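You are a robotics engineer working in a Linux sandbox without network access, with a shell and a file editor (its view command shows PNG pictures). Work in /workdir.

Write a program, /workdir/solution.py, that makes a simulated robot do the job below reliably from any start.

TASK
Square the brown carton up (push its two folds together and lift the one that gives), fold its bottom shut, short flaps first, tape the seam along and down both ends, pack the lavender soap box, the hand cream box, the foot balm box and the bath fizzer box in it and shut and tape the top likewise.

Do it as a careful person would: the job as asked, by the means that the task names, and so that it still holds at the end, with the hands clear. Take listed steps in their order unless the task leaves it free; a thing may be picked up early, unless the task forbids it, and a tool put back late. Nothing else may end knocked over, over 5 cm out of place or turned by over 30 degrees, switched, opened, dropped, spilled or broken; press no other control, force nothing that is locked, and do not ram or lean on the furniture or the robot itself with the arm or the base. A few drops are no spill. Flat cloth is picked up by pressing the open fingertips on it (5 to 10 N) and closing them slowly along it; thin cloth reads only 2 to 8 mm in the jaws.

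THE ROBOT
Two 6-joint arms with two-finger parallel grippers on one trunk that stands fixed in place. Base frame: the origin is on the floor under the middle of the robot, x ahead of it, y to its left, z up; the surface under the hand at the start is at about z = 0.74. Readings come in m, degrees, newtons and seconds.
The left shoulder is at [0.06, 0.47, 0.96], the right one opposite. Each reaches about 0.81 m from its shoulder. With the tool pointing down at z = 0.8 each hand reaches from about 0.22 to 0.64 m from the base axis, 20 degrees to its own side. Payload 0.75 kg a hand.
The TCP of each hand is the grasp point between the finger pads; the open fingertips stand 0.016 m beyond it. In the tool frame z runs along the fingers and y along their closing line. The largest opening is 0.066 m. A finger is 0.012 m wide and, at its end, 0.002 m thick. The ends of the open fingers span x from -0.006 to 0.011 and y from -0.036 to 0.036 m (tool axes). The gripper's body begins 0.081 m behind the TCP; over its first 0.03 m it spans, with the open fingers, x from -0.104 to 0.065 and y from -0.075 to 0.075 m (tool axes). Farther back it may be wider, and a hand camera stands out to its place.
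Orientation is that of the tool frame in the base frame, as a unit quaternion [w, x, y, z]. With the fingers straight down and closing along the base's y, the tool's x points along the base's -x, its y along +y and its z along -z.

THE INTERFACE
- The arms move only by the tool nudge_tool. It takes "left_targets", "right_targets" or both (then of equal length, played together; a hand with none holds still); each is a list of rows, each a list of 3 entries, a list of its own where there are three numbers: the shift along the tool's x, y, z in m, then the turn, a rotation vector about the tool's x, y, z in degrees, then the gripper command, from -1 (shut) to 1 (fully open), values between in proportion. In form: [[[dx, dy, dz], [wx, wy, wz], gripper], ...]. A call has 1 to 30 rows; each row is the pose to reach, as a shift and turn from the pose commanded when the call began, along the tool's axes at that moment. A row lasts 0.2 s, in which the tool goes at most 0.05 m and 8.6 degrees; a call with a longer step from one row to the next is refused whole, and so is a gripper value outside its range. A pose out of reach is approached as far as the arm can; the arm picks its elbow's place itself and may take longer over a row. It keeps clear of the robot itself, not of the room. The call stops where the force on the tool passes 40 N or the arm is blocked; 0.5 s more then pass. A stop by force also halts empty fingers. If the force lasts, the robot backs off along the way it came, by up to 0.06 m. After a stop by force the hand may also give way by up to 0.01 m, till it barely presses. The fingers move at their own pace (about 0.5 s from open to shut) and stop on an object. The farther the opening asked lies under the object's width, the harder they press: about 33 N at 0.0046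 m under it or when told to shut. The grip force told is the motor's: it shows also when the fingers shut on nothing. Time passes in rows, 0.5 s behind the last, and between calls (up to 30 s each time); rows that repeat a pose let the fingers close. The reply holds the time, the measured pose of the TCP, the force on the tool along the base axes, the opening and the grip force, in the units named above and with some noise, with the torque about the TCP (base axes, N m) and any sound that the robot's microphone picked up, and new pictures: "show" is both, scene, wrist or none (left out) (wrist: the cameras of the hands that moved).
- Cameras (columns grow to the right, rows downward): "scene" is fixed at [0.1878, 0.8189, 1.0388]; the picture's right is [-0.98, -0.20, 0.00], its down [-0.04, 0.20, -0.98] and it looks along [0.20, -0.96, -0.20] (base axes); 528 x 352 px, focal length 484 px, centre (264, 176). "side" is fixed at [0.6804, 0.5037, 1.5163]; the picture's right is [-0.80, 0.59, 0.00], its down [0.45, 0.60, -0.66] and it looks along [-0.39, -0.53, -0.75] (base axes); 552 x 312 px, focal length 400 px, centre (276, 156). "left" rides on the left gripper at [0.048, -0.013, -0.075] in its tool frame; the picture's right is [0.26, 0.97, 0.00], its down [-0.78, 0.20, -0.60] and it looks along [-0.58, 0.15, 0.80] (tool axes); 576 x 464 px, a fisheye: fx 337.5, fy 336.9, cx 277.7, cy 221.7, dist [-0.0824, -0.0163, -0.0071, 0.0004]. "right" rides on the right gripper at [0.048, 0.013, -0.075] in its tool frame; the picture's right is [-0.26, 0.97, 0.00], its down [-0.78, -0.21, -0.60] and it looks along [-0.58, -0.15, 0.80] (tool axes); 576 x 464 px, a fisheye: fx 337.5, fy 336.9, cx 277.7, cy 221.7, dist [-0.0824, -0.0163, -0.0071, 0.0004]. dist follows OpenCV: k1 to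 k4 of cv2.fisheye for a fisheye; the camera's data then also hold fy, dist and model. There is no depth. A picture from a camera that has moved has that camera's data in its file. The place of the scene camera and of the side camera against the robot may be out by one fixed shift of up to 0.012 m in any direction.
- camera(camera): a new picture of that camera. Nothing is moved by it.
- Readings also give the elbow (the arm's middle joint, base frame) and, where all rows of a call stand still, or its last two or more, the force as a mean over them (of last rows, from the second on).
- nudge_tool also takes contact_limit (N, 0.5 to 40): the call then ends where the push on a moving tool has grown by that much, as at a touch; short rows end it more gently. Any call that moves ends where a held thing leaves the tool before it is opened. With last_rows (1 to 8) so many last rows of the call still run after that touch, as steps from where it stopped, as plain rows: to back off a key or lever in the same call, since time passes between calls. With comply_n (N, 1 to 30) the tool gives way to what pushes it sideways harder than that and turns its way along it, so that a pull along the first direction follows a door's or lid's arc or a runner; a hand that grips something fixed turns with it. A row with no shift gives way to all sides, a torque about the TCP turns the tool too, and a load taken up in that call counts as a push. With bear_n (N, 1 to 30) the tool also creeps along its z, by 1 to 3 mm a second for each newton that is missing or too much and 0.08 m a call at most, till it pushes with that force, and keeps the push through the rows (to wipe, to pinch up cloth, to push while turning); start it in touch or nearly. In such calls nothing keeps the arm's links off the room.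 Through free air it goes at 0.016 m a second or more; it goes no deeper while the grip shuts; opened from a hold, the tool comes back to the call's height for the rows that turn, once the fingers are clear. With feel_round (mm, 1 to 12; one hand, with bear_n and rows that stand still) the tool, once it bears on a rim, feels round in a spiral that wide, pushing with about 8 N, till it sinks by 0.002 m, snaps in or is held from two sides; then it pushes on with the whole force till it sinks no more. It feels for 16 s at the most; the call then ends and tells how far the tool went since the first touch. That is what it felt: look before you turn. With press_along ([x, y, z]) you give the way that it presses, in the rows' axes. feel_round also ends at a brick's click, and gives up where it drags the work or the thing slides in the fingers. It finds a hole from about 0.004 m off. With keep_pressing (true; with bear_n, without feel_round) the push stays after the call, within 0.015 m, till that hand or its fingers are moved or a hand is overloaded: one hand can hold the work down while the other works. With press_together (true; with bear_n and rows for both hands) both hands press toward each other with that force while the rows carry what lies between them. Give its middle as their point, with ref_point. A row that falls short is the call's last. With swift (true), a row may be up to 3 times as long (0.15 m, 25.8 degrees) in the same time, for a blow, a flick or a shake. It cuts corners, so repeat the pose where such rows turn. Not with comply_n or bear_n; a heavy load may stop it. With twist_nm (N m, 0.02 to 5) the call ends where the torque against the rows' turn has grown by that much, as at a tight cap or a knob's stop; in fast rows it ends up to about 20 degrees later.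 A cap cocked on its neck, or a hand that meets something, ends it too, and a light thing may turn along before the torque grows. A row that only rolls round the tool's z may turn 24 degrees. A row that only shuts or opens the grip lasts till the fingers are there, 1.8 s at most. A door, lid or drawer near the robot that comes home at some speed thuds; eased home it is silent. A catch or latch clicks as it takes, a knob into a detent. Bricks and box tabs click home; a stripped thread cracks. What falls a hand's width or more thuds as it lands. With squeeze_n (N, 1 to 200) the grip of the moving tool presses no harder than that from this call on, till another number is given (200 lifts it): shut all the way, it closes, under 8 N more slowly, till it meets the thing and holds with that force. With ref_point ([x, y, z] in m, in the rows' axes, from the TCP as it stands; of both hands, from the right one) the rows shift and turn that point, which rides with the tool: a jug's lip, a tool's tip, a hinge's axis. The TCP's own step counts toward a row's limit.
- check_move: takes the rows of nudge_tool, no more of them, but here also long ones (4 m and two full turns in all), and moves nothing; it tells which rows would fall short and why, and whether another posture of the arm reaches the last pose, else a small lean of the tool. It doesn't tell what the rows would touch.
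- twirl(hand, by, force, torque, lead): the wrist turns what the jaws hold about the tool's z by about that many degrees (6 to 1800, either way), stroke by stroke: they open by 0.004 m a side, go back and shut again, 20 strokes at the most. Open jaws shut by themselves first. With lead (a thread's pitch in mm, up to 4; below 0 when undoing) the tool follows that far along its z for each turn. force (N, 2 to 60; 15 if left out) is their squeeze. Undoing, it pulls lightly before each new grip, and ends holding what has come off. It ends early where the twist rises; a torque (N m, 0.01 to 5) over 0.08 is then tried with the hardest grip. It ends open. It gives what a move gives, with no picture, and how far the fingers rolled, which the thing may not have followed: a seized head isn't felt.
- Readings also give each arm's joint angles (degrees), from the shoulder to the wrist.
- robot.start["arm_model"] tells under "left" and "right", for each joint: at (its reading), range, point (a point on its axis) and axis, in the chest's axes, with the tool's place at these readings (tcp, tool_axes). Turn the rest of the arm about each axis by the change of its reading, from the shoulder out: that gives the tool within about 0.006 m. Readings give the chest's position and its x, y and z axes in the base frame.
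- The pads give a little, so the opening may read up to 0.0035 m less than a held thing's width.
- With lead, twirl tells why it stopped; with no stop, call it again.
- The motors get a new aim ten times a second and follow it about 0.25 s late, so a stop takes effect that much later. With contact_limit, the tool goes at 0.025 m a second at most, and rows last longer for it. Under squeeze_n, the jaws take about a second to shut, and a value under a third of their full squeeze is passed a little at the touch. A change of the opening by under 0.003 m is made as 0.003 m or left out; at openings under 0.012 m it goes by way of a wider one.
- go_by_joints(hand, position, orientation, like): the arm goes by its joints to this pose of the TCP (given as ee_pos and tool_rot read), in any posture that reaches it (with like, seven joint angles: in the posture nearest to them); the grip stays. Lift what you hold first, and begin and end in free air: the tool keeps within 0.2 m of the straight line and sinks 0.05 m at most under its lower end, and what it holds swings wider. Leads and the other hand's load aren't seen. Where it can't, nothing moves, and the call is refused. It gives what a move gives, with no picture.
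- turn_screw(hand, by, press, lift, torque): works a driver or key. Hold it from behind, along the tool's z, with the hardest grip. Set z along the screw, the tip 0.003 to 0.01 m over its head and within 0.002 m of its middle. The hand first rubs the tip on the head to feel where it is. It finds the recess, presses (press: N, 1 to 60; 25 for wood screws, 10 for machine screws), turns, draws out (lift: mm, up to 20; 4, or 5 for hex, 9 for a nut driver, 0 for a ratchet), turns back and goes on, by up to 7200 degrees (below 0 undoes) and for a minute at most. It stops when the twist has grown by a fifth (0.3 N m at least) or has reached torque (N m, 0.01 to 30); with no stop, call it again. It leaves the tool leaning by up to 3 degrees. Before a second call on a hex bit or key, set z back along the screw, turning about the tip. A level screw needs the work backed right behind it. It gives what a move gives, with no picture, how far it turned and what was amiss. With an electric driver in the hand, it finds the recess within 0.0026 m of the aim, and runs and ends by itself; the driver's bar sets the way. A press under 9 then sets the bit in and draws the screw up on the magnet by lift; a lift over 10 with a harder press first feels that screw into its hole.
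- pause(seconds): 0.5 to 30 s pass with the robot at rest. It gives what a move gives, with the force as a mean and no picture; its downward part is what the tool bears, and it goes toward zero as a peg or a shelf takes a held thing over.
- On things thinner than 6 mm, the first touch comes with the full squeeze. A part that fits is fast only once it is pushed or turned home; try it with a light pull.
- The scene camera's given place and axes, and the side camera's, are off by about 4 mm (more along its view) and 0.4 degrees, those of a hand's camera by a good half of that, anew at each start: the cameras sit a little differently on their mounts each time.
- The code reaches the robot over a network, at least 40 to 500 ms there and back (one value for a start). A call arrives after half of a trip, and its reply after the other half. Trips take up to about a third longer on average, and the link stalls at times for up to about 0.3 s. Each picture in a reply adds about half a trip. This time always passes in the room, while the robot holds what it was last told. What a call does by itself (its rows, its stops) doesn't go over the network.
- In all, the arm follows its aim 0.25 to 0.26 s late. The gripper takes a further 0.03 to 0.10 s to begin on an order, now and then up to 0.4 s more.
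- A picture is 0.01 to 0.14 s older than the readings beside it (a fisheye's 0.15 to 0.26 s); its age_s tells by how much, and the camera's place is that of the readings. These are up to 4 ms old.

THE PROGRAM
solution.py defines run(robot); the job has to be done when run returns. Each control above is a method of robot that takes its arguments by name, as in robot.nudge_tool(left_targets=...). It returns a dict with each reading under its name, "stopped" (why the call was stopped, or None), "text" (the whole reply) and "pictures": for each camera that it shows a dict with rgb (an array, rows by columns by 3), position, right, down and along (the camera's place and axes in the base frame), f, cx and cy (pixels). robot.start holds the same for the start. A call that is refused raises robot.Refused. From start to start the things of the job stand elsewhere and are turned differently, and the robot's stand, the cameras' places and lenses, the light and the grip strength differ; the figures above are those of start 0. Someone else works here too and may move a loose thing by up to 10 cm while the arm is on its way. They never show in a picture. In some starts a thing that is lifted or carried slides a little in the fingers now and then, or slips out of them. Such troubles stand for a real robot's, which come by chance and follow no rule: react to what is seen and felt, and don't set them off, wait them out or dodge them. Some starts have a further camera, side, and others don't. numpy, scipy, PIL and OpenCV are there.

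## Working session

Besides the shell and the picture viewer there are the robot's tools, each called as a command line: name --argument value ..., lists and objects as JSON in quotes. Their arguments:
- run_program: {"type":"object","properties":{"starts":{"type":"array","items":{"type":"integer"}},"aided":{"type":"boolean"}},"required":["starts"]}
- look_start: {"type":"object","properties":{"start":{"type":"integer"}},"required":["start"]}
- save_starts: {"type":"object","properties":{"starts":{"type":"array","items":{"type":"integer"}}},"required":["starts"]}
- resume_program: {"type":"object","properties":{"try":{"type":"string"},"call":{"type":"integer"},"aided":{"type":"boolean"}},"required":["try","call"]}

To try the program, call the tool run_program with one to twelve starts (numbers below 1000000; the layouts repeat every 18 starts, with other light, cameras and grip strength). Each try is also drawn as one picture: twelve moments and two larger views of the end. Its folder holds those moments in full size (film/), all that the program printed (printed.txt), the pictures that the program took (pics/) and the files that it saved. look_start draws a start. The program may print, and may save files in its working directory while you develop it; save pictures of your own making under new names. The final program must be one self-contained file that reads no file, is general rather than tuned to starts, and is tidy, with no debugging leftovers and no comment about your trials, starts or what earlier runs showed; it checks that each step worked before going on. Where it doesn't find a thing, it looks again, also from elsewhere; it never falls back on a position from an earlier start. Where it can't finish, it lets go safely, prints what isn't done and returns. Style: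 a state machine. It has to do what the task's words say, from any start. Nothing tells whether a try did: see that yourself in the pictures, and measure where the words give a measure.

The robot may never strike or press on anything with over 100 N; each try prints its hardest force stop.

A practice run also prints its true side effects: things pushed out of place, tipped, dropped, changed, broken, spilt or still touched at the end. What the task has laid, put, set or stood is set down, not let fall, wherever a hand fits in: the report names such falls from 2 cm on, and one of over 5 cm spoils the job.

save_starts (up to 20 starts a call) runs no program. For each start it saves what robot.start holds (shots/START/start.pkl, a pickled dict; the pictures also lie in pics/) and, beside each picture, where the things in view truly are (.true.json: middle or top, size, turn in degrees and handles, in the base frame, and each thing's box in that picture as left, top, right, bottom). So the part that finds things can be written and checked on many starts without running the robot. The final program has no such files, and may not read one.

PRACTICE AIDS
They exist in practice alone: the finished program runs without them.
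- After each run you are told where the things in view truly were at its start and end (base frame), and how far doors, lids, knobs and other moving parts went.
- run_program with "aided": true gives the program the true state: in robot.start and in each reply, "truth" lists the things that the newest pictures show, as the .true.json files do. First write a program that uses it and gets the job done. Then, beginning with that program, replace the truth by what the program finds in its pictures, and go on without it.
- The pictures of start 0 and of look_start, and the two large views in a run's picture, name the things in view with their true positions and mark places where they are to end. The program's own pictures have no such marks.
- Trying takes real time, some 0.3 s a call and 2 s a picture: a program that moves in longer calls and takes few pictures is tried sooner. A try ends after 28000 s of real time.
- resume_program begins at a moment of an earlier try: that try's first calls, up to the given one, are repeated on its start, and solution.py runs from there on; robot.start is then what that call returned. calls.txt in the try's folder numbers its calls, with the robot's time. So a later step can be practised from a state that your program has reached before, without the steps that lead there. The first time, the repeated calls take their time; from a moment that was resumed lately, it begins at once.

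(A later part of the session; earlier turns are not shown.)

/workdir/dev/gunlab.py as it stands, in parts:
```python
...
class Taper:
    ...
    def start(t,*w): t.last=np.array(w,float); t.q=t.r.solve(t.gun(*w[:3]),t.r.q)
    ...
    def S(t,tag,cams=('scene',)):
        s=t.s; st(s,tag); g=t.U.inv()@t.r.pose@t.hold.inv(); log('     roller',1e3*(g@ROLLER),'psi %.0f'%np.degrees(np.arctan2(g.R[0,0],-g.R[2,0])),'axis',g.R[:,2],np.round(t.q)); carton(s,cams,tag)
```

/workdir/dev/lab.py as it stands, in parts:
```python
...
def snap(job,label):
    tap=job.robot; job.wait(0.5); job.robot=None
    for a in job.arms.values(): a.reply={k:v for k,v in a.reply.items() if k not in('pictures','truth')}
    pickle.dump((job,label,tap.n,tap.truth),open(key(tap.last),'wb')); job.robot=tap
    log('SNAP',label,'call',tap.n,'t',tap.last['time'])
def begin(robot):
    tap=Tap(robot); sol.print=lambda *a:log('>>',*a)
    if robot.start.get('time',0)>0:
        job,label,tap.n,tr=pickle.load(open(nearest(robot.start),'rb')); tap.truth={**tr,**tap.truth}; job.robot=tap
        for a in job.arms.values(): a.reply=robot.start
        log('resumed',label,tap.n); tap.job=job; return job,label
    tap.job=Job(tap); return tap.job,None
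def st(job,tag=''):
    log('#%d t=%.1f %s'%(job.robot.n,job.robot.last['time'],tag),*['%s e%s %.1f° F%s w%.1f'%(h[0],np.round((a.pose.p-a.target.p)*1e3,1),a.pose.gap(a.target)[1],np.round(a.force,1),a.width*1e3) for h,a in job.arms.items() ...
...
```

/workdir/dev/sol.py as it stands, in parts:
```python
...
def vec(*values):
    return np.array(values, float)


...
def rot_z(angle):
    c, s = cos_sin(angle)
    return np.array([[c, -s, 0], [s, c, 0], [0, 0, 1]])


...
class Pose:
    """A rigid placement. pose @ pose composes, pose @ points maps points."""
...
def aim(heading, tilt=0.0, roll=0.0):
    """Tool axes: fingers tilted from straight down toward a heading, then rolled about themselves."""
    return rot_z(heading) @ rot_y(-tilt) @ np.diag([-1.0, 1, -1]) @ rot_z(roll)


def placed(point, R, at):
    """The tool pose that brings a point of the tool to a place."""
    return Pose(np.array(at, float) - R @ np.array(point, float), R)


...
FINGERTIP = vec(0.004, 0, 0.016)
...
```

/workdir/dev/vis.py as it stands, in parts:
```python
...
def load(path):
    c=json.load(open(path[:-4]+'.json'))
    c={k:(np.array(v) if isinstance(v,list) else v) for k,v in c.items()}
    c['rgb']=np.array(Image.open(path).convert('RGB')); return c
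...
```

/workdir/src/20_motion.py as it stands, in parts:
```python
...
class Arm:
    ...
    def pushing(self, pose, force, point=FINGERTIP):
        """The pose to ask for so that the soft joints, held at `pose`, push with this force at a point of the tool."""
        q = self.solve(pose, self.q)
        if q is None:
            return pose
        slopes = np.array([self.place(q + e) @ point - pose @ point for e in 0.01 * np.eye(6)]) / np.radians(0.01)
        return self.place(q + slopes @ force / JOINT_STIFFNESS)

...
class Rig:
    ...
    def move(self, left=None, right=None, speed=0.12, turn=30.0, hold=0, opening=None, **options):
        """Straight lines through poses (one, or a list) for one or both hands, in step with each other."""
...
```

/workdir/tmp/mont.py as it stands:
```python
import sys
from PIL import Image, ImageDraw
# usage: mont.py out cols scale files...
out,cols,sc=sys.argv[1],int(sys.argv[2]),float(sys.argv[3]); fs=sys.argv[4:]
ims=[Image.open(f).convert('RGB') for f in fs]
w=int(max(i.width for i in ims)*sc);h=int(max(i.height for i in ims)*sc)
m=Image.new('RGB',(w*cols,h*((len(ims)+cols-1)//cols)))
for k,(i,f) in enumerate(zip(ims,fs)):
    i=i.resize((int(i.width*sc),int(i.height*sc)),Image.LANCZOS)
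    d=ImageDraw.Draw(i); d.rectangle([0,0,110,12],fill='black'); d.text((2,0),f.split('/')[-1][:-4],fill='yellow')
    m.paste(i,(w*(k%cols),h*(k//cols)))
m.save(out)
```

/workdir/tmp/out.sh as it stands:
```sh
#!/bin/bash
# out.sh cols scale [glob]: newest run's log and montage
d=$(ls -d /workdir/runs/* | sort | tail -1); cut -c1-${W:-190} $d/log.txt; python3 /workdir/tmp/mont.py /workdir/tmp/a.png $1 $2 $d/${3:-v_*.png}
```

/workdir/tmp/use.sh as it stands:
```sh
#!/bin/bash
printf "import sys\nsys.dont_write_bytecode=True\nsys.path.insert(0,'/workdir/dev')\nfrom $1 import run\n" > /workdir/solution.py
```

View /workdir/start0/pics/000_side.png

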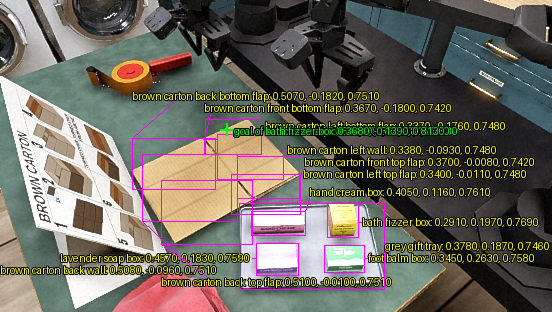

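```bash
cd /workdir; cut -c1-200 runs/039_start1/log.txt | grep -v carton#; python3 tmp/crop.py 4 2 270 40 460 240 'v_*scene_*.png'; cat tmp/crop.py; ls runs/013_start1 runs/033_start1 runs/034_start1
```

```text
resumed end 287
   ! 289 heard: rip
#289 t=562.8 held l e[ 9.7 -7.3 47.1] 5.1° F[ 0.   2.1 18.1] w0.0 r e[ 1.  -1.4  1.3] 0.7° F[2.4 1.3 1.5] w22.0
#290 t=565.0 edge l e[ 9.7 -7.7 46.9] 5.3° F[-0.7  1.3 17.8] w0.0 r e[  1.6   1.4 -11. ] 1.7° F[ 4.   4.2 -3.6] w21.8
     roller [138.83    0.789   5.69 ] psi -6 axis [-0.008  1.     0.015] [ 53.  -8. 107.  56.  37. 104.]
#293 t=573.2 leaned l e[ 9.7 -8.1 46.9] 5.4° F[-0.7  1.3 18.5] w0.0 r e[ 3.5 -2.8 -6.6] 1.3° F[ 1.3 -2.3 -1.3] w21.8
     roller [125.709  -0.469   4.013] psi -71 axis [ 0.009  1.    -0.003] [107.  -0. 138.  57. -53.  71.]
#295 t=576.3 x126z-24 l e[ 9.7 -8.2 46.9] 5.4° F[-1.1  2.1 18.7] w0.0 r e[ 3.  -2.3 -3.9] 0.9° F[ 0.5  0.7 -1.6] w21.8
     roller [124.248   0.424 -24.97 ] psi -71 axis [ 0.022  1.    -0.001] [106.   5. 139.  54. -57.  77.]
#297 t=578.6 x115z-24 l e[ 9.8 -8.2 46.9] 5.4° F[-0.4  1.5 18. ] w0.0 r e[-7.7  0.1 -6.1] 2.5° F[-4.6  1.5 -5.1] w22.7
     roller [102.705   8.743 -27.899] psi -71 axis [0.063 0.998 0.007] [104.   5. 139.  52. -56.  78.]
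#299 t=580.9 x115z-40 l e[ 9.8 -8.2 46.8] 5.4° F[-1.3  1.6 19. ] w0.0 r e[-5.6  0.  -1.3] 2.6° F[-3.6  0.9 -1.1] w22.7
     roller [100.853   9.362 -42.846] psi -71 axis [ 0.064  0.998 -0.006] [104.   8. 140.  50. -58.  82.]
#301 t=583.5 x115z-60 l e[ 9.8 -8.3 46.8] 5.4° F[ 0.1  1.7 18.1] w0.0 r e[-3.3 -0.3 -0.3] 2.1° F[-2.1  0.4 -0.2] w22.9
     roller [ 97.975  12.301 -61.428] psi -71 axis [ 0.07   0.998 -0.004] [104.  13. 140.  47. -62.  86.]
SNAP down call 303 t 585.3
   ! 304 heard: snap
-62
-54
-46
#307 t=592.9 off l e[ 9.7 -8.4 46.8] 5.4° F[-0.5  1.  18.9] w0.0 r e[  3.1  -1.  -10.1] 1.5° F[ 0.   6.1 -5. ] w22.9
     roller [146.86    0.105 -63.062] psi -46 axis [-0.019  1.    -0.019] [ 92. -10. 140.  45. -28.  96.]
   box#313 [ 0.356 -0.039  0.861] yaw -179.9 up [-0.004  0.002 -1.   ] rms 0.9 bbf=90 btf=0 bw=91 fbf=91 ftf=1 ltf=0 lw=88 rbf=98 rw=88
SNAP taped call 314 t 603.2
import sys,glob
from PIL import Image, ImageDraw
# crop.py cols scale l t r b glob
c=int(sys.argv[1]); k=float(sys.argv[2]); box=tuple(map(int,sys.argv[3:7])); d=sorted(glob.glob('/workdir/runs/*'))[-1]
fs=sorted(f for g in sys.argv[7:] for f in glob.glob(d+'/'+g)); w,h=int((box[2]-box[0])*k),int((box[3]-box[1])*k)
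o=Image.new('RGB',(w*min(c,len(fs)),h*((len(fs)+c-1)//c)))
for i,f in enumerate(fs):
    im=Image.open(f).crop(box).resize((w,h),Image.LANCZOS); D=ImageDraw.Draw(im); D.rectangle((0,0,110,11),fill=0); D.text((1,0),f.split('/')[-1][2:-4],fill=(255,255,0)); o.paste(im,(i%c*w,i//c*h))
o.save('/workdir/tmp/a.png')
runs/013_start1:
calls.txt
film
film.png
log.txt
pics
printed.txt
solution.py
v_057_right.png
v_062_right.png
v_064_right.png
v_065_gripped.png
v_067_lifted.png
v_068_right.png
v_073_upright.png
v_074_right.png
v_076_left.png

runs/033_start1:
calls.txt
film
film.png
log.txt
pics
printed.txt
rec.txt
solution.py
v_252_scene.png
v_253_side.png
v_254_left.png
v_255_right.png

runs/034_start1:
calls.txt
film
film.png
log.txt
pics
printed.txt
rec.txt
solution.py
v_258_scene_near.png
v_260_scene_touch.png
v_262_scene_up.png
v_264_scene_edge.png
v_266_scene_top.png
v_267_left_top.png
v_268_right_top.png
v_271_scene_lift.png
v_272_side_lift.png
v_273_left_lift.png
```

View /workdir/tmp/a.png

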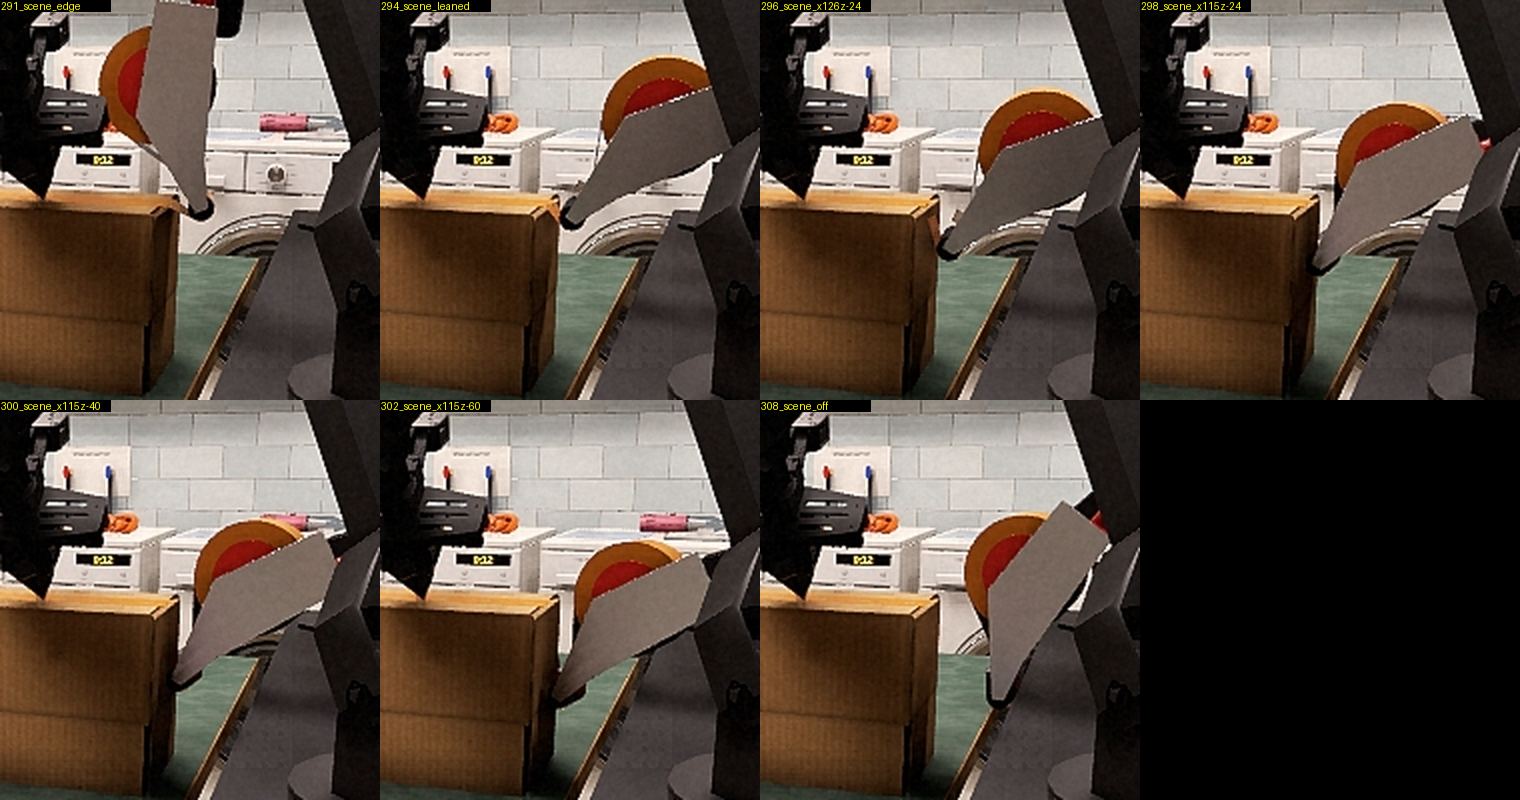

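```bash
cd /workdir; python3 - <<'F'
from PIL import Image
d='runs/039_start1/'
o=Image.new('RGB',(1500,928))
o.paste(Image.open(d+'v_317_left.png'),(0,0))
o.paste(Image.open('runs/035_start1/v_276_left.png'),(0,464))
for i,f in enumerate(['v_296_scene_x126z-24.png','v_298_scene_x115z-24.png','v_302_scene_x115z-60.png','v_308_scene_off.png']):
    o.paste(Image.open(d+f).crop((330,115,407,192)).resize((462,462),Image.LANCZOS),(576+462*(i%2),464*(i//2)))
o.save('tmp/a.png')
F
```

```text
(no output)
```

View /workdir/tmp/a.png

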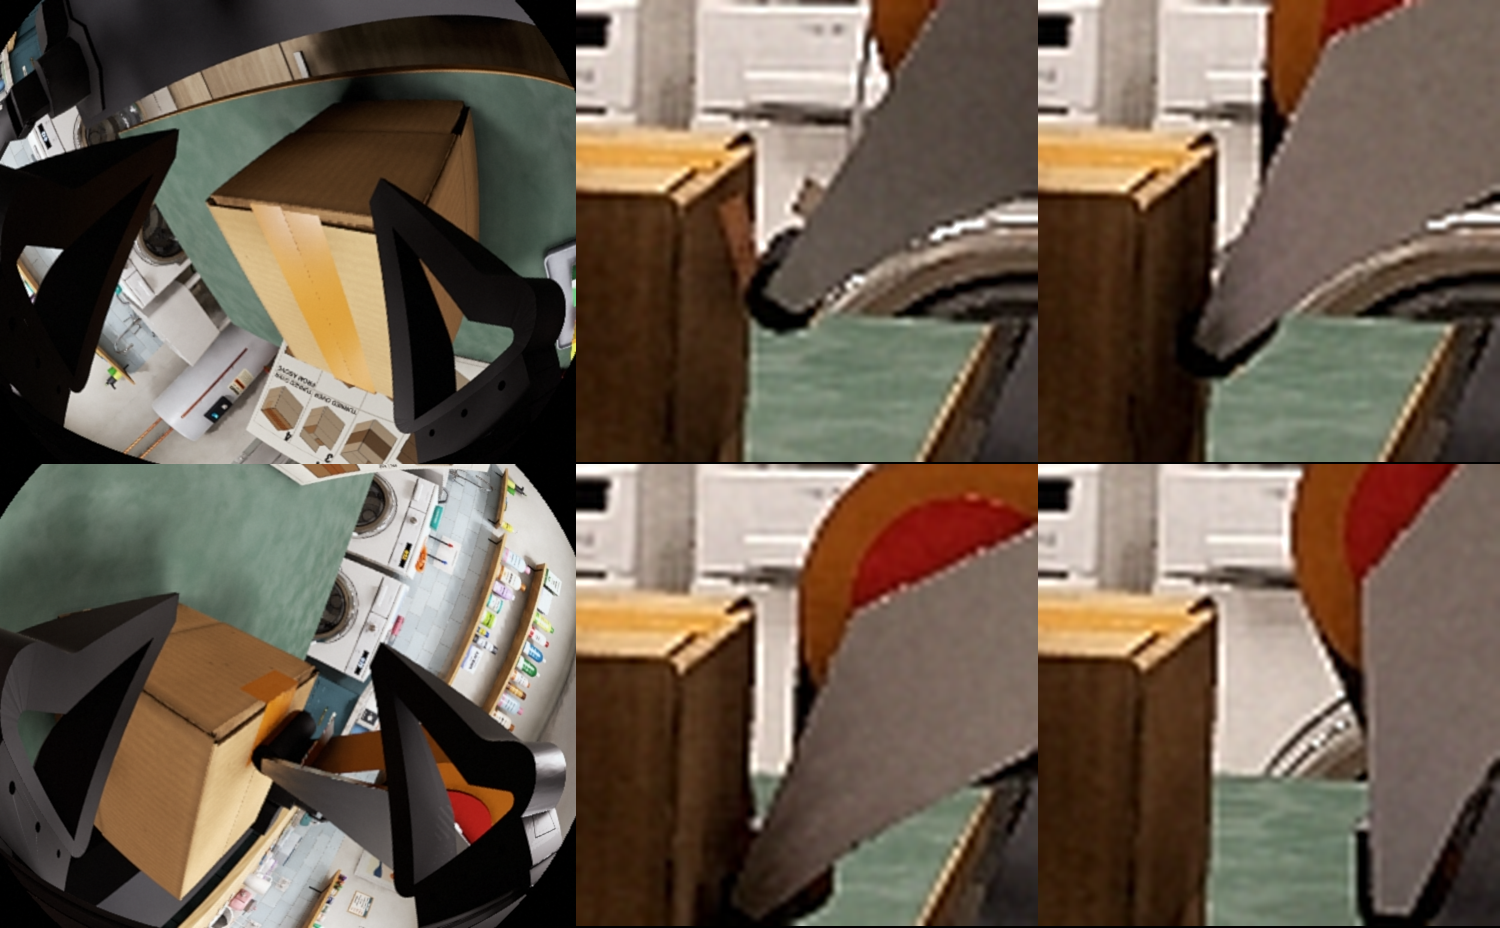

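```bash
cd /workdir; cat > dev/e25.py <<'F'
from gunlab import *
from e21 import look_at
def run(robot):
    s,label=begin(robot); U=Pose((.365,-.047-.003,.9115),rot_z(-178.9)); t=Taper(s,U); t.start(.1,.0155,-8,0,-4)
    L=lambda x,y,z,f=0:s.left.pushing(placed(FINGERTIP,aim(-90,45,0),U@vec(x,y,.007+z)),vec(0,0,-f))
    s.move(left=[L(0,-.058,.02),L(-.02,0,.02)],speed=.06); s.move(left=L(-.02,0,0,20),speed=.04,hold=1); st(s,'held')
    t.run((.095,.0155,-30,0,-4),(.095,.0155,-55,0,-3)); t.S('leaned')
    for k,(x,z,psi,fx,fz) in enumerate(((.108,.013,-58,-1,-3),(.115,.003,-62,-3,-3),(.1155,-.008,-68,-4,-3),(.1155,-.018,-72,-5,-2),(.1155,-.03,-74,-5,-2),(.1155,-.045,-74,-5,-2))):
        t.run((x,z,psi,fx,fz),speed=.015); t.S('k%d'%k)
    snap(s,'down')
    t.run((.135,-.045,-74,0,0)); t.S('off')
F
python3 dev/fake.py e25 557.1 | tail -3; tmp/use.sh e25
```

```text
dry run ok, 23 s
```

resume_program --try "035_start1" --call 287 --aided true

```text
start 1: the program ran to its end; ended at 587 s after 19 calls; force stops 0; side effects: care carton front bottom is still touched; care gun is still touched; picture: runs/040_start1/film.png
truly, at the start (base frame, m): brown carton middle [0.446, -0.038, 0.742], turned -105.0 degrees; lavender soap box middle [0.355, 0.338, 0.759], turned -62.0 degrees; brown carton inside top [0.403, -0.027, 0.813], turned -105.0 degrees; hand cream box middle [0.432, 0.373, 0.761], turned -62.0 degrees; foot balm box middle [0.416, 0.214, 0.758], turned -62.0 degrees; bath fizzer box middle [0.494, 0.247, 0.769], turned -62.0 degrees; brown carton left bottom flap middle [0.374, 0.012, 0.748], turned to 0.0 degrees (shut 90.0, open 0.0); brown carton front bottom flap middle [0.362, -0.016, 0.742], turned to 0.0 degrees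 (shut 90.0, open 0.0); brown carton left wall middle [0.454, -0.009, 0.748], turned to 2.0 degrees (shut 90.0, open 0.0); brown carton back bottom flap middle [0.327, -0.152, 0.751], turned to 0.0 degrees (shut 90.0, open 0.0); brown carton back wall middle [0.41, -0.174, 0.751], turned to 178.0 degrees (shut 90.0, open 0.0); brown carton right bottom flap middle [0.323, -0.182, 0.744], turned to -0.0 degrees (shut 90.0, open 0.0); brown carton left top flap middle [0.533, -0.03, 0.748], turned to 0.0 degrees (shut 90.0, open 0.0); brown carton front top flap middle [0.529, -0.06, 0.742], turned to 0.0 degrees (shut 90.0, open 0.0); brown carton right wall middle [0.402, -0.203, 0.744], turned to 2.0 degrees (shut 90.0, open 0.0); brown carton back top flap middle [0.494, -0.196, 0.751], turned to 0.0 degrees (shut 90.0, open 0.0)
truly, at the end (base frame, m): brown carton middle [0.367, 0.03, 0.861], turned -179.0 degrees; lavender soap box middle [0.355, 0.338, 0.759], turned -62.0 degrees; brown carton inside top [0.369, -0.042, 0.906], turned -179.0 degrees; hand cream box middle [0.432, 0.373, 0.761], turned -62.0 degrees; foot balm box middle [0.416, 0.214, 0.758], turned -62.0 degrees; bath fizzer box middle [0.494, 0.247, 0.769], turned -62.0 degrees; brown carton front bottom flap middle [0.368, -0.006, 0.911], turned to 91.0 degrees (shut 90.0, open 0.0); brown carton back bottom flap middle [0.367, -0.078, 0.912], turned to 90.7 degrees (shut 90.0, open 0.0); tape gun middle [0.113, -0.06, 0.943], turned 0.0 degrees; brown carton right bottom flap middle [0.301, -0.045, 0.903], turned to 98.6 degrees (shut 90.0, open 0.0); brown carton left wall middle [0.469, -0.04, 0.861], turned to 88.8 degrees (shut 90.0, open 0.0); brown carton back wall middle [0.368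, -0.114, 0.861], turned to 91.2 degrees (shut 90.0, open 0.0); brown carton right wall middle [0.266, -0.045, 0.861], turned to 88.8 degrees (shut 90.0, open 0.0); brown carton front top flap middle [0.367, 0.029, 0.775], turned to 0.5 degrees (shut 90.0, open 0.0); brown carton left top flap middle [0.469, -0.04, 0.779], turned to -0.0 degrees (shut 90.0, open 0.0); brown carton back top flap middle [0.368, -0.112, 0.775], turned to 3.0 degrees (shut 90.0, open 0.0)
truly, parts that move: brown carton left bottom flap turns from 90 (shut) to 0 (open) degrees: 0 at the start, 0 to 0 on the way, 0 at the end; brown carton front bottom flap turns from 90 (shut) to 0 (open) degrees: 0 at the start, 0 to 91 on the way, 91 at the end; brown carton left wall turns from 90 (shut) to 0 (open) degrees: 2 at the start, 2 to 88.8 on the way, 88.8 at the end; brown carton back bottom flap turns from 90 (shut) to 0 (open) degrees: 0 at the start, 0 to 90.7 on the way, 90.7 at the end; brown carton back wall turns from 90 (shut) to 0 (open) degrees: 178 at the start, 91.2 to 178 on the way, 91.2 at the end; brown carton right bottom flap turns from 90 (shut) to 0 (open) degrees: -0 at the start, -0 to 98.6 on the way, 98.6 at the end; brown carton left top flap turns from 90 (shut) to 0 (open) degrees: 0 at the start, 0 to 0 on the way, -0 at the end; brown carton front top flap turns from 90 (shut) to 0 (open) degrees: 0 at the start, 0 to 2.3 on the way, 0.5 at the end
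```

```bash
cd /workdir; W=150 tmp/out.sh 3 1 | grep -v "carton#"; python3 tmp/crop.py 4 4 325 90 420 205 'v_*scene_*.png'
```

```text
resumed end 287
   ! 289 heard: rip
#289 t=562.8 held l e[10. -7. 47.] 5.1° F[ 0.3  1.7 18. ] w0.0 r e[ 0.9 -1.3  1.2] 0.7° F[2.4 1.4 1.5] w22.0
#290 t=568.1 leaned l e[ 9.9 -7.5 46.9] 5.3° F[ 0.2  0.8 17.2] w0.0 r e[-1.1 -0.9 -3.4] 0.6° F[-0.4 -0.6 -0.3] w21.8
     roller [97.582 -0.577 11.06 ] psi -54 axis [-0.021  1.    -0.017] [ 88. -15. 134.  55. -23.  75.]
#292 t=570.7 k0 l e[ 9.8 -7.7 46.8] 5.5° F[-0.3  1.8 18.6] w0.0 r e[ 1.1 -1.5 -1.4] 1.2° F[ 0.9 -0.1  2.6] w21.8
     roller [101.769   3.422  15.388] psi -59 axis [-0.009  1.    -0.012] [ 93. -13. 136.  56. -30.  73.]
#294 t=573.3 k1 l e[ 9.9 -7.7 46.8] 5.5° F[ 0.1  0.9 19.1] w0.0 r e[-1.6  0.   1.4] 2.7° F[-1.7  0.6  2.8] w21.8
     roller [102.542   2.93   13.849] psi -65 axis [0.004 1.    0.008] [ 98.  -9. 137.  56. -38.  73.]
#296 t=575.6 k2 l e[ 9.9 -7.8 46.8] 5.5° F[-0.9  1.  18.7] w0.0 r e[-5.1  0.3  2. ] 3.1° F[-0.9 -0.4  3.7] w21.8
     roller [104.228   3.593   4.317] psi -71 axis [0.026 0.999 0.027] [102.  -2. 138.  55. -48.  74.]
#298 t=578.0 k3 l e[ 9.9 -7.8 46.8] 5.5° F[-0.3  2.2 17.1] w0.0 r e[0.8 0.5 2.3] 3.4° F[-0.2  0.9  3.1] w22.0
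     roller [95.243  6.989 -0.603] psi -76 axis [0.05  0.998 0.029] [104.   4. 139.  53. -55.  76.]
#300 t=580.3 k4 l e[ 9.9 -7.9 46.8] 5.5° F[ 0.3  1.3 19.1] w0.0 r e[1.3 0.7 4.2] 4.7° F[-0.7  1.   3.4] w22.2
     roller [93.553  6.607 -7.527] psi -79 axis [0.042 0.999 0.032] [105.   8. 140.  51. -59.  79.]
#302 t=582.9 k5 l e[ 9.9 -7.9 46.7] 5.5° F[-0.8  0.4 17.2] w0.0 r e[-0.1  1.5  5.7] 5.5° F[-1.   1.5  4.9] w23.3
     roller [ 93.913   5.993 -18.69 ] psi -80 axis [0.035 0.999 0.032] [105.  11. 140.  48. -62.  83.]
SNAP down call 304 t 584.7
#305 t=586.6 off l e[ 9.8 -8.  46.7] 5.5° F[-1.9  1.2 18.7] w0.0 r e[ 2.2 -0.2  0.2] 1.8° F[ 0.5  1.5 -1.1] w23.1
     roller [135.06   -4.659 -41.851] psi -73 axis [-0.022  0.999 -0.037] [109.  11. 142.  49. -64.  84.]
```

View /workdir/tmp/a.png

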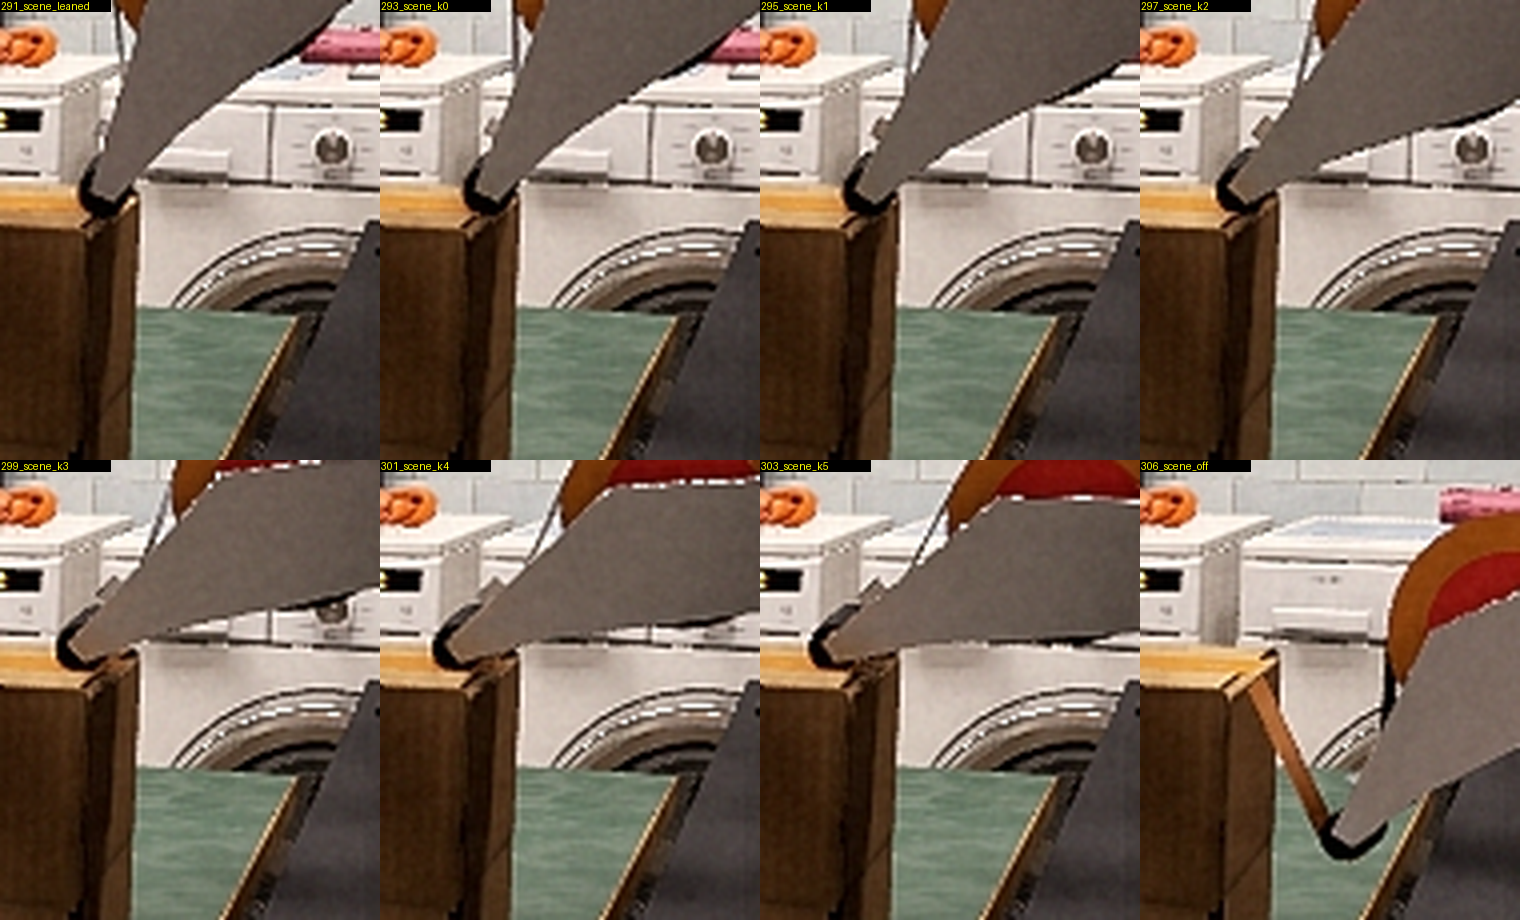

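```bash
cd /workdir; cat > dev/e25.py <<'F'
from gunlab import *
from e21 import look_at
def run(robot):
    s,label=begin(robot); U=Pose((.365,-.047-.003,.9115),rot_z(-178.9)); t=Taper(s,U); t.start(.1155,-.045,-74,-5,-2)
    t.run((.1155,0,-78,0,0),(.13,0,-80,0,0),(.13,-.005,-82,0,0)); t.S('a')
    for k,(x,z,psi,fx,fz) in enumerate(((.1155,-.005,-82,-5,0),(.1155,.005,-82,-5,0),(.1155,.013,-82,-5,0),(.1155,-.005,-82,-5,0),(.1155,-.025,-80,-5,-1),(.1155,-.04,-78,-5,-2))):
        t.run((x,z,psi,fx,fz),speed=.015); t.S('k%d'%k)
    snap(s,'down')
    t.run((.135,-.04,-76,0,0)); t.S('off')
F
python3 dev/fake.py e25 584.7 | tail -3; tmp/use.sh e25
```

```text
dry run ok, 17 s
```

resume_program --try "040_start1" --call 304 --aided true

```text
start 1: the program ran to its end; ended at 608 s after 17 calls; force stops 0; side effects: care carton front bottom is still touched; care gun is still touched; picture: runs/041_start1/film.png
truly, at the start (base frame, m): brown carton middle [0.446, -0.038, 0.742], turned -105.0 degrees; lavender soap box middle [0.355, 0.338, 0.759], turned -62.0 degrees; brown carton inside top [0.403, -0.027, 0.813], turned -105.0 degrees; hand cream box middle [0.432, 0.373, 0.761], turned -62.0 degrees; foot balm box middle [0.416, 0.214, 0.758], turned -62.0 degrees; bath fizzer box middle [0.494, 0.247, 0.769], turned -62.0 degrees; brown carton left bottom flap middle [0.374, 0.012, 0.748], turned to 0.0 degrees (shut 90.0, open 0.0); brown carton front bottom flap middle [0.362, -0.016, 0.742], turned to 0.0 degrees (shut 90.0, open 0.0); brown carton left wall middle [0.454, -0.009, 0.748], turned to 2.0 degrees (shut 90.0, open 0.0); brown carton back bottom flap middle [0.327, -0.152, 0.751], turned to 0.0 degrees (shut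 90.0, open 0.0); brown carton back wall middle [0.41, -0.174, 0.751], turned to 178.0 degrees (shut 90.0, open 0.0); brown carton right bottom flap middle [0.323, -0.182, 0.744], turned to -0.0 degrees (shut 90.0, open 0.0); brown carton left top flap middle [0.533, -0.03, 0.748], turned to 0.0 degrees (shut 90.0, open 0.0); brown carton front top flap middle [0.529, -0.06, 0.742], turned to 0.0 degrees (shut 90.0, open 0.0); brown carton right wall middle [0.402, -0.203, 0.744], turned to 2.0 degrees (shut 90.0, open 0.0); brown carton back top flap middle [0.494, -0.196, 0.751], turned to 0.0 degrees (shut 90.0, open 0.0)
truly, at the end (base frame, m): brown carton middle [0.367, 0.029, 0.861], turned -179.0 degrees; lavender soap box middle [0.355, 0.338, 0.759], turned -62.0 degrees; brown carton inside top [0.369, -0.042, 0.906], turned -179.0 degrees; hand cream box middle [0.432, 0.373, 0.761], turned -62.0 degrees; foot balm box middle [0.416, 0.214, 0.758], turned -62.0 degrees; bath fizzer box middle [0.494, 0.247, 0.769], turned -62.0 degrees; brown carton front bottom flap middle [0.368, -0.006, 0.911], turned to 91.1 degrees (shut 90.0, open 0.0); brown carton back bottom flap middle [0.367, -0.079, 0.912], turned to 90.6 degrees (shut 90.0, open 0.0); tape gun middle [0.112, -0.065, 0.938], turned -3.0 degrees; brown carton right bottom flap middle [0.301, -0.045, 0.903], turned to 98.6 degrees (shut 90.0, open 0.0); brown carton left wall middle [0.469, -0.04, 0.861], turned to 88.9 degrees (shut 90.0, open 0.0); brown carton back wall middle [0.368, -0.114, 0.861], turned to 91.1 degrees (shut 90.0, open 0.0); brown carton right wall middle [0.266, -0.045, 0.861], turned to 88.9 degrees (shut 90.0, open 0.0); brown carton front top flap middle [0.367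, 0.029, 0.775], turned to 0.4 degrees (shut 90.0, open 0.0); brown carton left top flap middle [0.469, -0.04, 0.779], turned to -0.0 degrees (shut 90.0, open 0.0); brown carton back top flap middle [0.368, -0.112, 0.775], turned to 3.1 degrees (shut 90.0, open 0.0)
truly, parts that move: brown carton left bottom flap turns from 90 (shut) to 0 (open) degrees: 0 at the start, 0 to 0 on the way, 0 at the end; brown carton front bottom flap turns from 90 (shut) to 0 (open) degrees: 0 at the start, 0 to 91.1 on the way, 91.1 at the end; brown carton left wall turns from 90 (shut) to 0 (open) degrees: 2 at the start, 2 to 88.9 on the way, 88.9 at the end; brown carton back bottom flap turns from 90 (shut) to 0 (open) degrees: 0 at the start, 0 to 90.7 on the way, 90.6 at the end; brown carton back wall turns from 90 (shut) to 0 (open) degrees: 178 at the start, 91.1 to 178 on the way, 91.1 at the end; brown carton right bottom flap turns from 90 (shut) to 0 (open) degrees: -0 at the start, -0 to 98.6 on the way, 98.6 at the end; brown carton left top flap turns from 90 (shut) to 0 (open) degrees: 0 at the start, 0 to 0 on the way, -0 at the end; brown carton front top flap turns from 90 (shut) to 0 (open) degrees: 0 at the start, 0 to 2.3 on the way, 0.4 at the end
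```

```bash
cd /workdir; W=150 tmp/out.sh 3 1 | grep -v "carton#"; python3 tmp/crop.py 4 4 325 90 420 205 'v_*scene_*.png'
```

```text
resumed down 304
#305 t=588.4 a l e[ 9.8 -8.2 46.6] 5.4° F[-0.6  2.  19. ] w0.0 r e[ 3.9 -1.4 -3.9] 1.3° F[ 2.2 -2.9 -2. ] w21.8
     roller [127.767  -0.325  -4.929] psi -82 axis [-0.011  1.    -0.018] [110.  11. 141.  51. -68.  76.]
#307 t=590.9 k0 l e[ 9.9 -8.2 46.6] 5.4° F[ 0.6  0.7 18.1] w0.0 r e[-8.1 -0.8 -5.2] 2.4° F[-4.  -1.9 -4.5] w22.0
     roller [110.668   2.974  -7.684] psi -81 axis [ 0.024  1.    -0.009] [108.  11. 140.  50. -66.  75.]
#309 t=593.2 k1 l e[ 9.9 -8.2 46.6] 5.4° F[-0.1  1.6 18. ] w0.0 r e[-6.1 -0.1 -5.6] 2.8° F[-3.6  4.6 -8.9] w22.2
     roller [109.681   3.705  -0.685] psi -81 axis [ 0.022  1.    -0.022] [107.   9. 141.  50. -65.  74.]
#311 t=595.4 k2 l e[ 9.9 -8.2 46.6] 5.4° F[-0.4  1.3 18.3] w0.0 r e[-5.7  0.1 -7.4] 3.0° F[-4.5  4.5 -9.3] w22.2
     roller [109.441   3.071   5.127] psi -80 axis [ 0.015  1.    -0.024] [107.   7. 141.  50. -64.  73.]
   ! 313 heard: rip
#313 t=598.2 k3 l e[ 9.9 -8.2 46.6] 5.4° F[-0.6  1.4 18.5] w0.0 r e[-6.1 -0.5 -4.7] 2.4° F[-2.7 -2.3 -1.2] w22.2
     roller [108.63    2.595  -7.239] psi -81 axis [ 0.017  1.    -0.015] [108.  11. 140.  50. -67.  76.]
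#315 t=601.2 k4 l e[ 9.9 -8.3 46.5] 5.4° F[-0.5  1.5 17.7] w0.0 r e[-3.7 -0.2 -0.7] 1.9° F[-2.8 -1.4 -1.1] w22.4
     roller [106.099   5.61  -25.533] psi -79 axis [ 0.034  0.999 -0.02 ] [107.  13. 141.  49. -67.  80.]
#317 t=603.7 k5 l e[ 9.9 -8.3 46.5] 5.4° F[ 0.2  1.1 17.8] w0.0 r e[-2.3 -0.2 -1.3] 1.6° F[-2.4  0.3 -1.7] w22.4
     roller [104.949   8.103 -43.45 ] psi -77 axis [ 0.042  0.999 -0.011] [106.  14. 141.  48. -67.  82.]
SNAP down call 319 t 605.5
#320 t=607.4 off l e[ 9.9 -8.3 46.6] 5.4° F[-1.7  1.5 18.7] w0.0 r e[ 4.6 -0.2 -7.3] 1.2° F[-1.   2.7 -9.8] w22.4
     roller [131.978  -2.29  -43.12 ] psi -76 axis [-0.024  1.    -0.018] [109.  12. 142.  49. -66.  83.]
```

View /workdir/tmp/a.png

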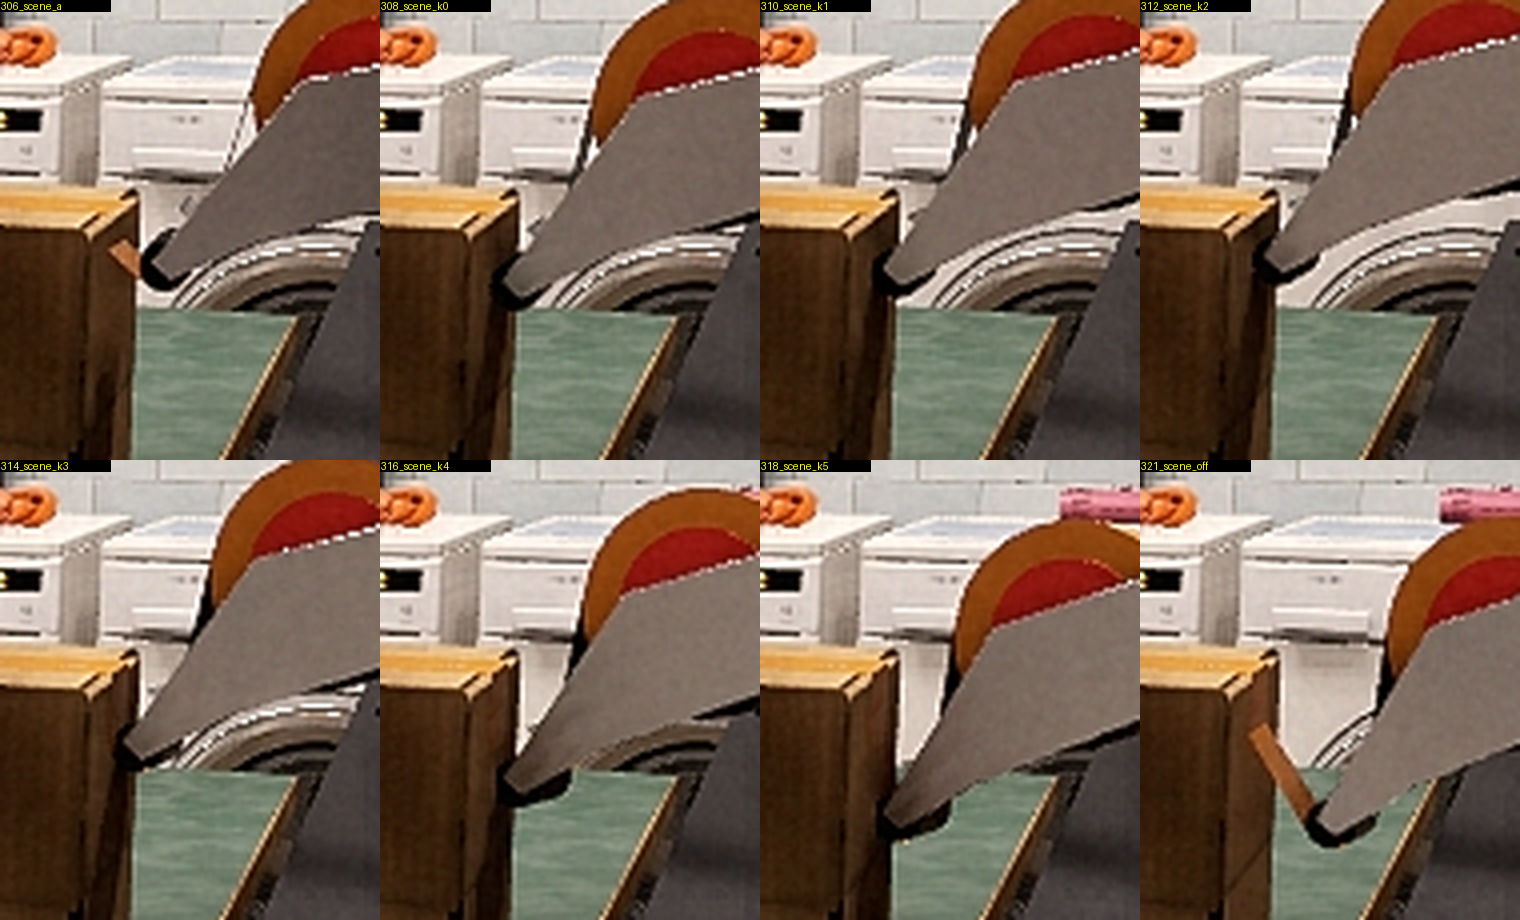

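```bash
cd /workdir
ls shots | head -30; python3 - <<'F'
import json,glob,numpy as np,matplotlib
F
python3 - <<'F'
import json,glob,numpy as np,cv2
S=600; W,H=int(.72*S),int(1.2*S)
out=np.full((3*W*0+3*int(.62*S),6*int(1.15*S*.0+0)+1,3),255,np.uint8)
tiles=[]
for k in range(18):
    T={}
    for f in glob.glob(f'shots/{k}/pics/*.true.json')+glob.glob(f'shots/{k}/*.true.json'):
        j=json.load(open(f)); j=j if isinstance(j,list) else j.get('things',j)
        for t in j: T[t['name']]=t
    s=330; im=np.full((int(.62*s),int(1.15*s),3),255,np.uint8)
    px=lambda p:(int((.47-p[1])*s),int((.74-p[0])*s))
    def rect(c,sz,yaw,col):
        a=np.radians(yaw); R=np.array([[np.cos(a),-np.sin(a)],[np.sin(a),np.cos(a)]])
        cv2.polylines(im,[np.array([px(c[:2]+R@(np.array(sz[:2])/2*u)) for u in ((1,1),(1,-1),(-1,-1),(-1,1))])],True,col,1)
    for x in (.2,.3,.4,.5,.6): cv2.line(im,px((x,.5)),px((x,-.7)),(230,230,230))
    for y in np.arange(-.6,.5,.1): cv2.line(im,px((0,y)),px((.8,y)),(230,230,230) if abs(y)>.01 else (170,170,170))
    for n,t in T.items():
        if 'size' in t and 'centre' in t and 'brown' not in n: rect(np.array(t['centre']),t['size'],t['yaw'],(0,0,200) if 'gun' in n else (200,0,0) if 'leaf' in n else (0,0,0))
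    i=T.get('brown carton inside')
    if i:
        a=np.radians(i['yaw']); c=np.array(i['top'][:2])+np.array([[np.cos(a),-np.sin(a)],[np.sin(a),np.cos(a)]])@(.0695,.045); rect(c,(.339,.24),i['yaw'],(0,140,200))
    cv2.line(im,px((.165,.5)),px((.165,-.7)),(0,150,0)); cv2.putText(im,str(k),(3,14),0,.5,(0,0,0)); im[0]=0; im[:,0]=0; tiles.append(im)
tiles+= [tiles[0]*0]*2
cv2.imwrite('tmp/a.png',np.vstack([np.hstack(tiles[i:i+4]) for i in range(0,20,4)]))
F
```

```text
0
1
10
11
12
13
14
15
16
17
2
3
4
5
6
7
8
9Traceback (most recent call last):
  File "<stdin>", line 1, in <module>
ModuleNotFoundError: No module named 'matplotlib'
```

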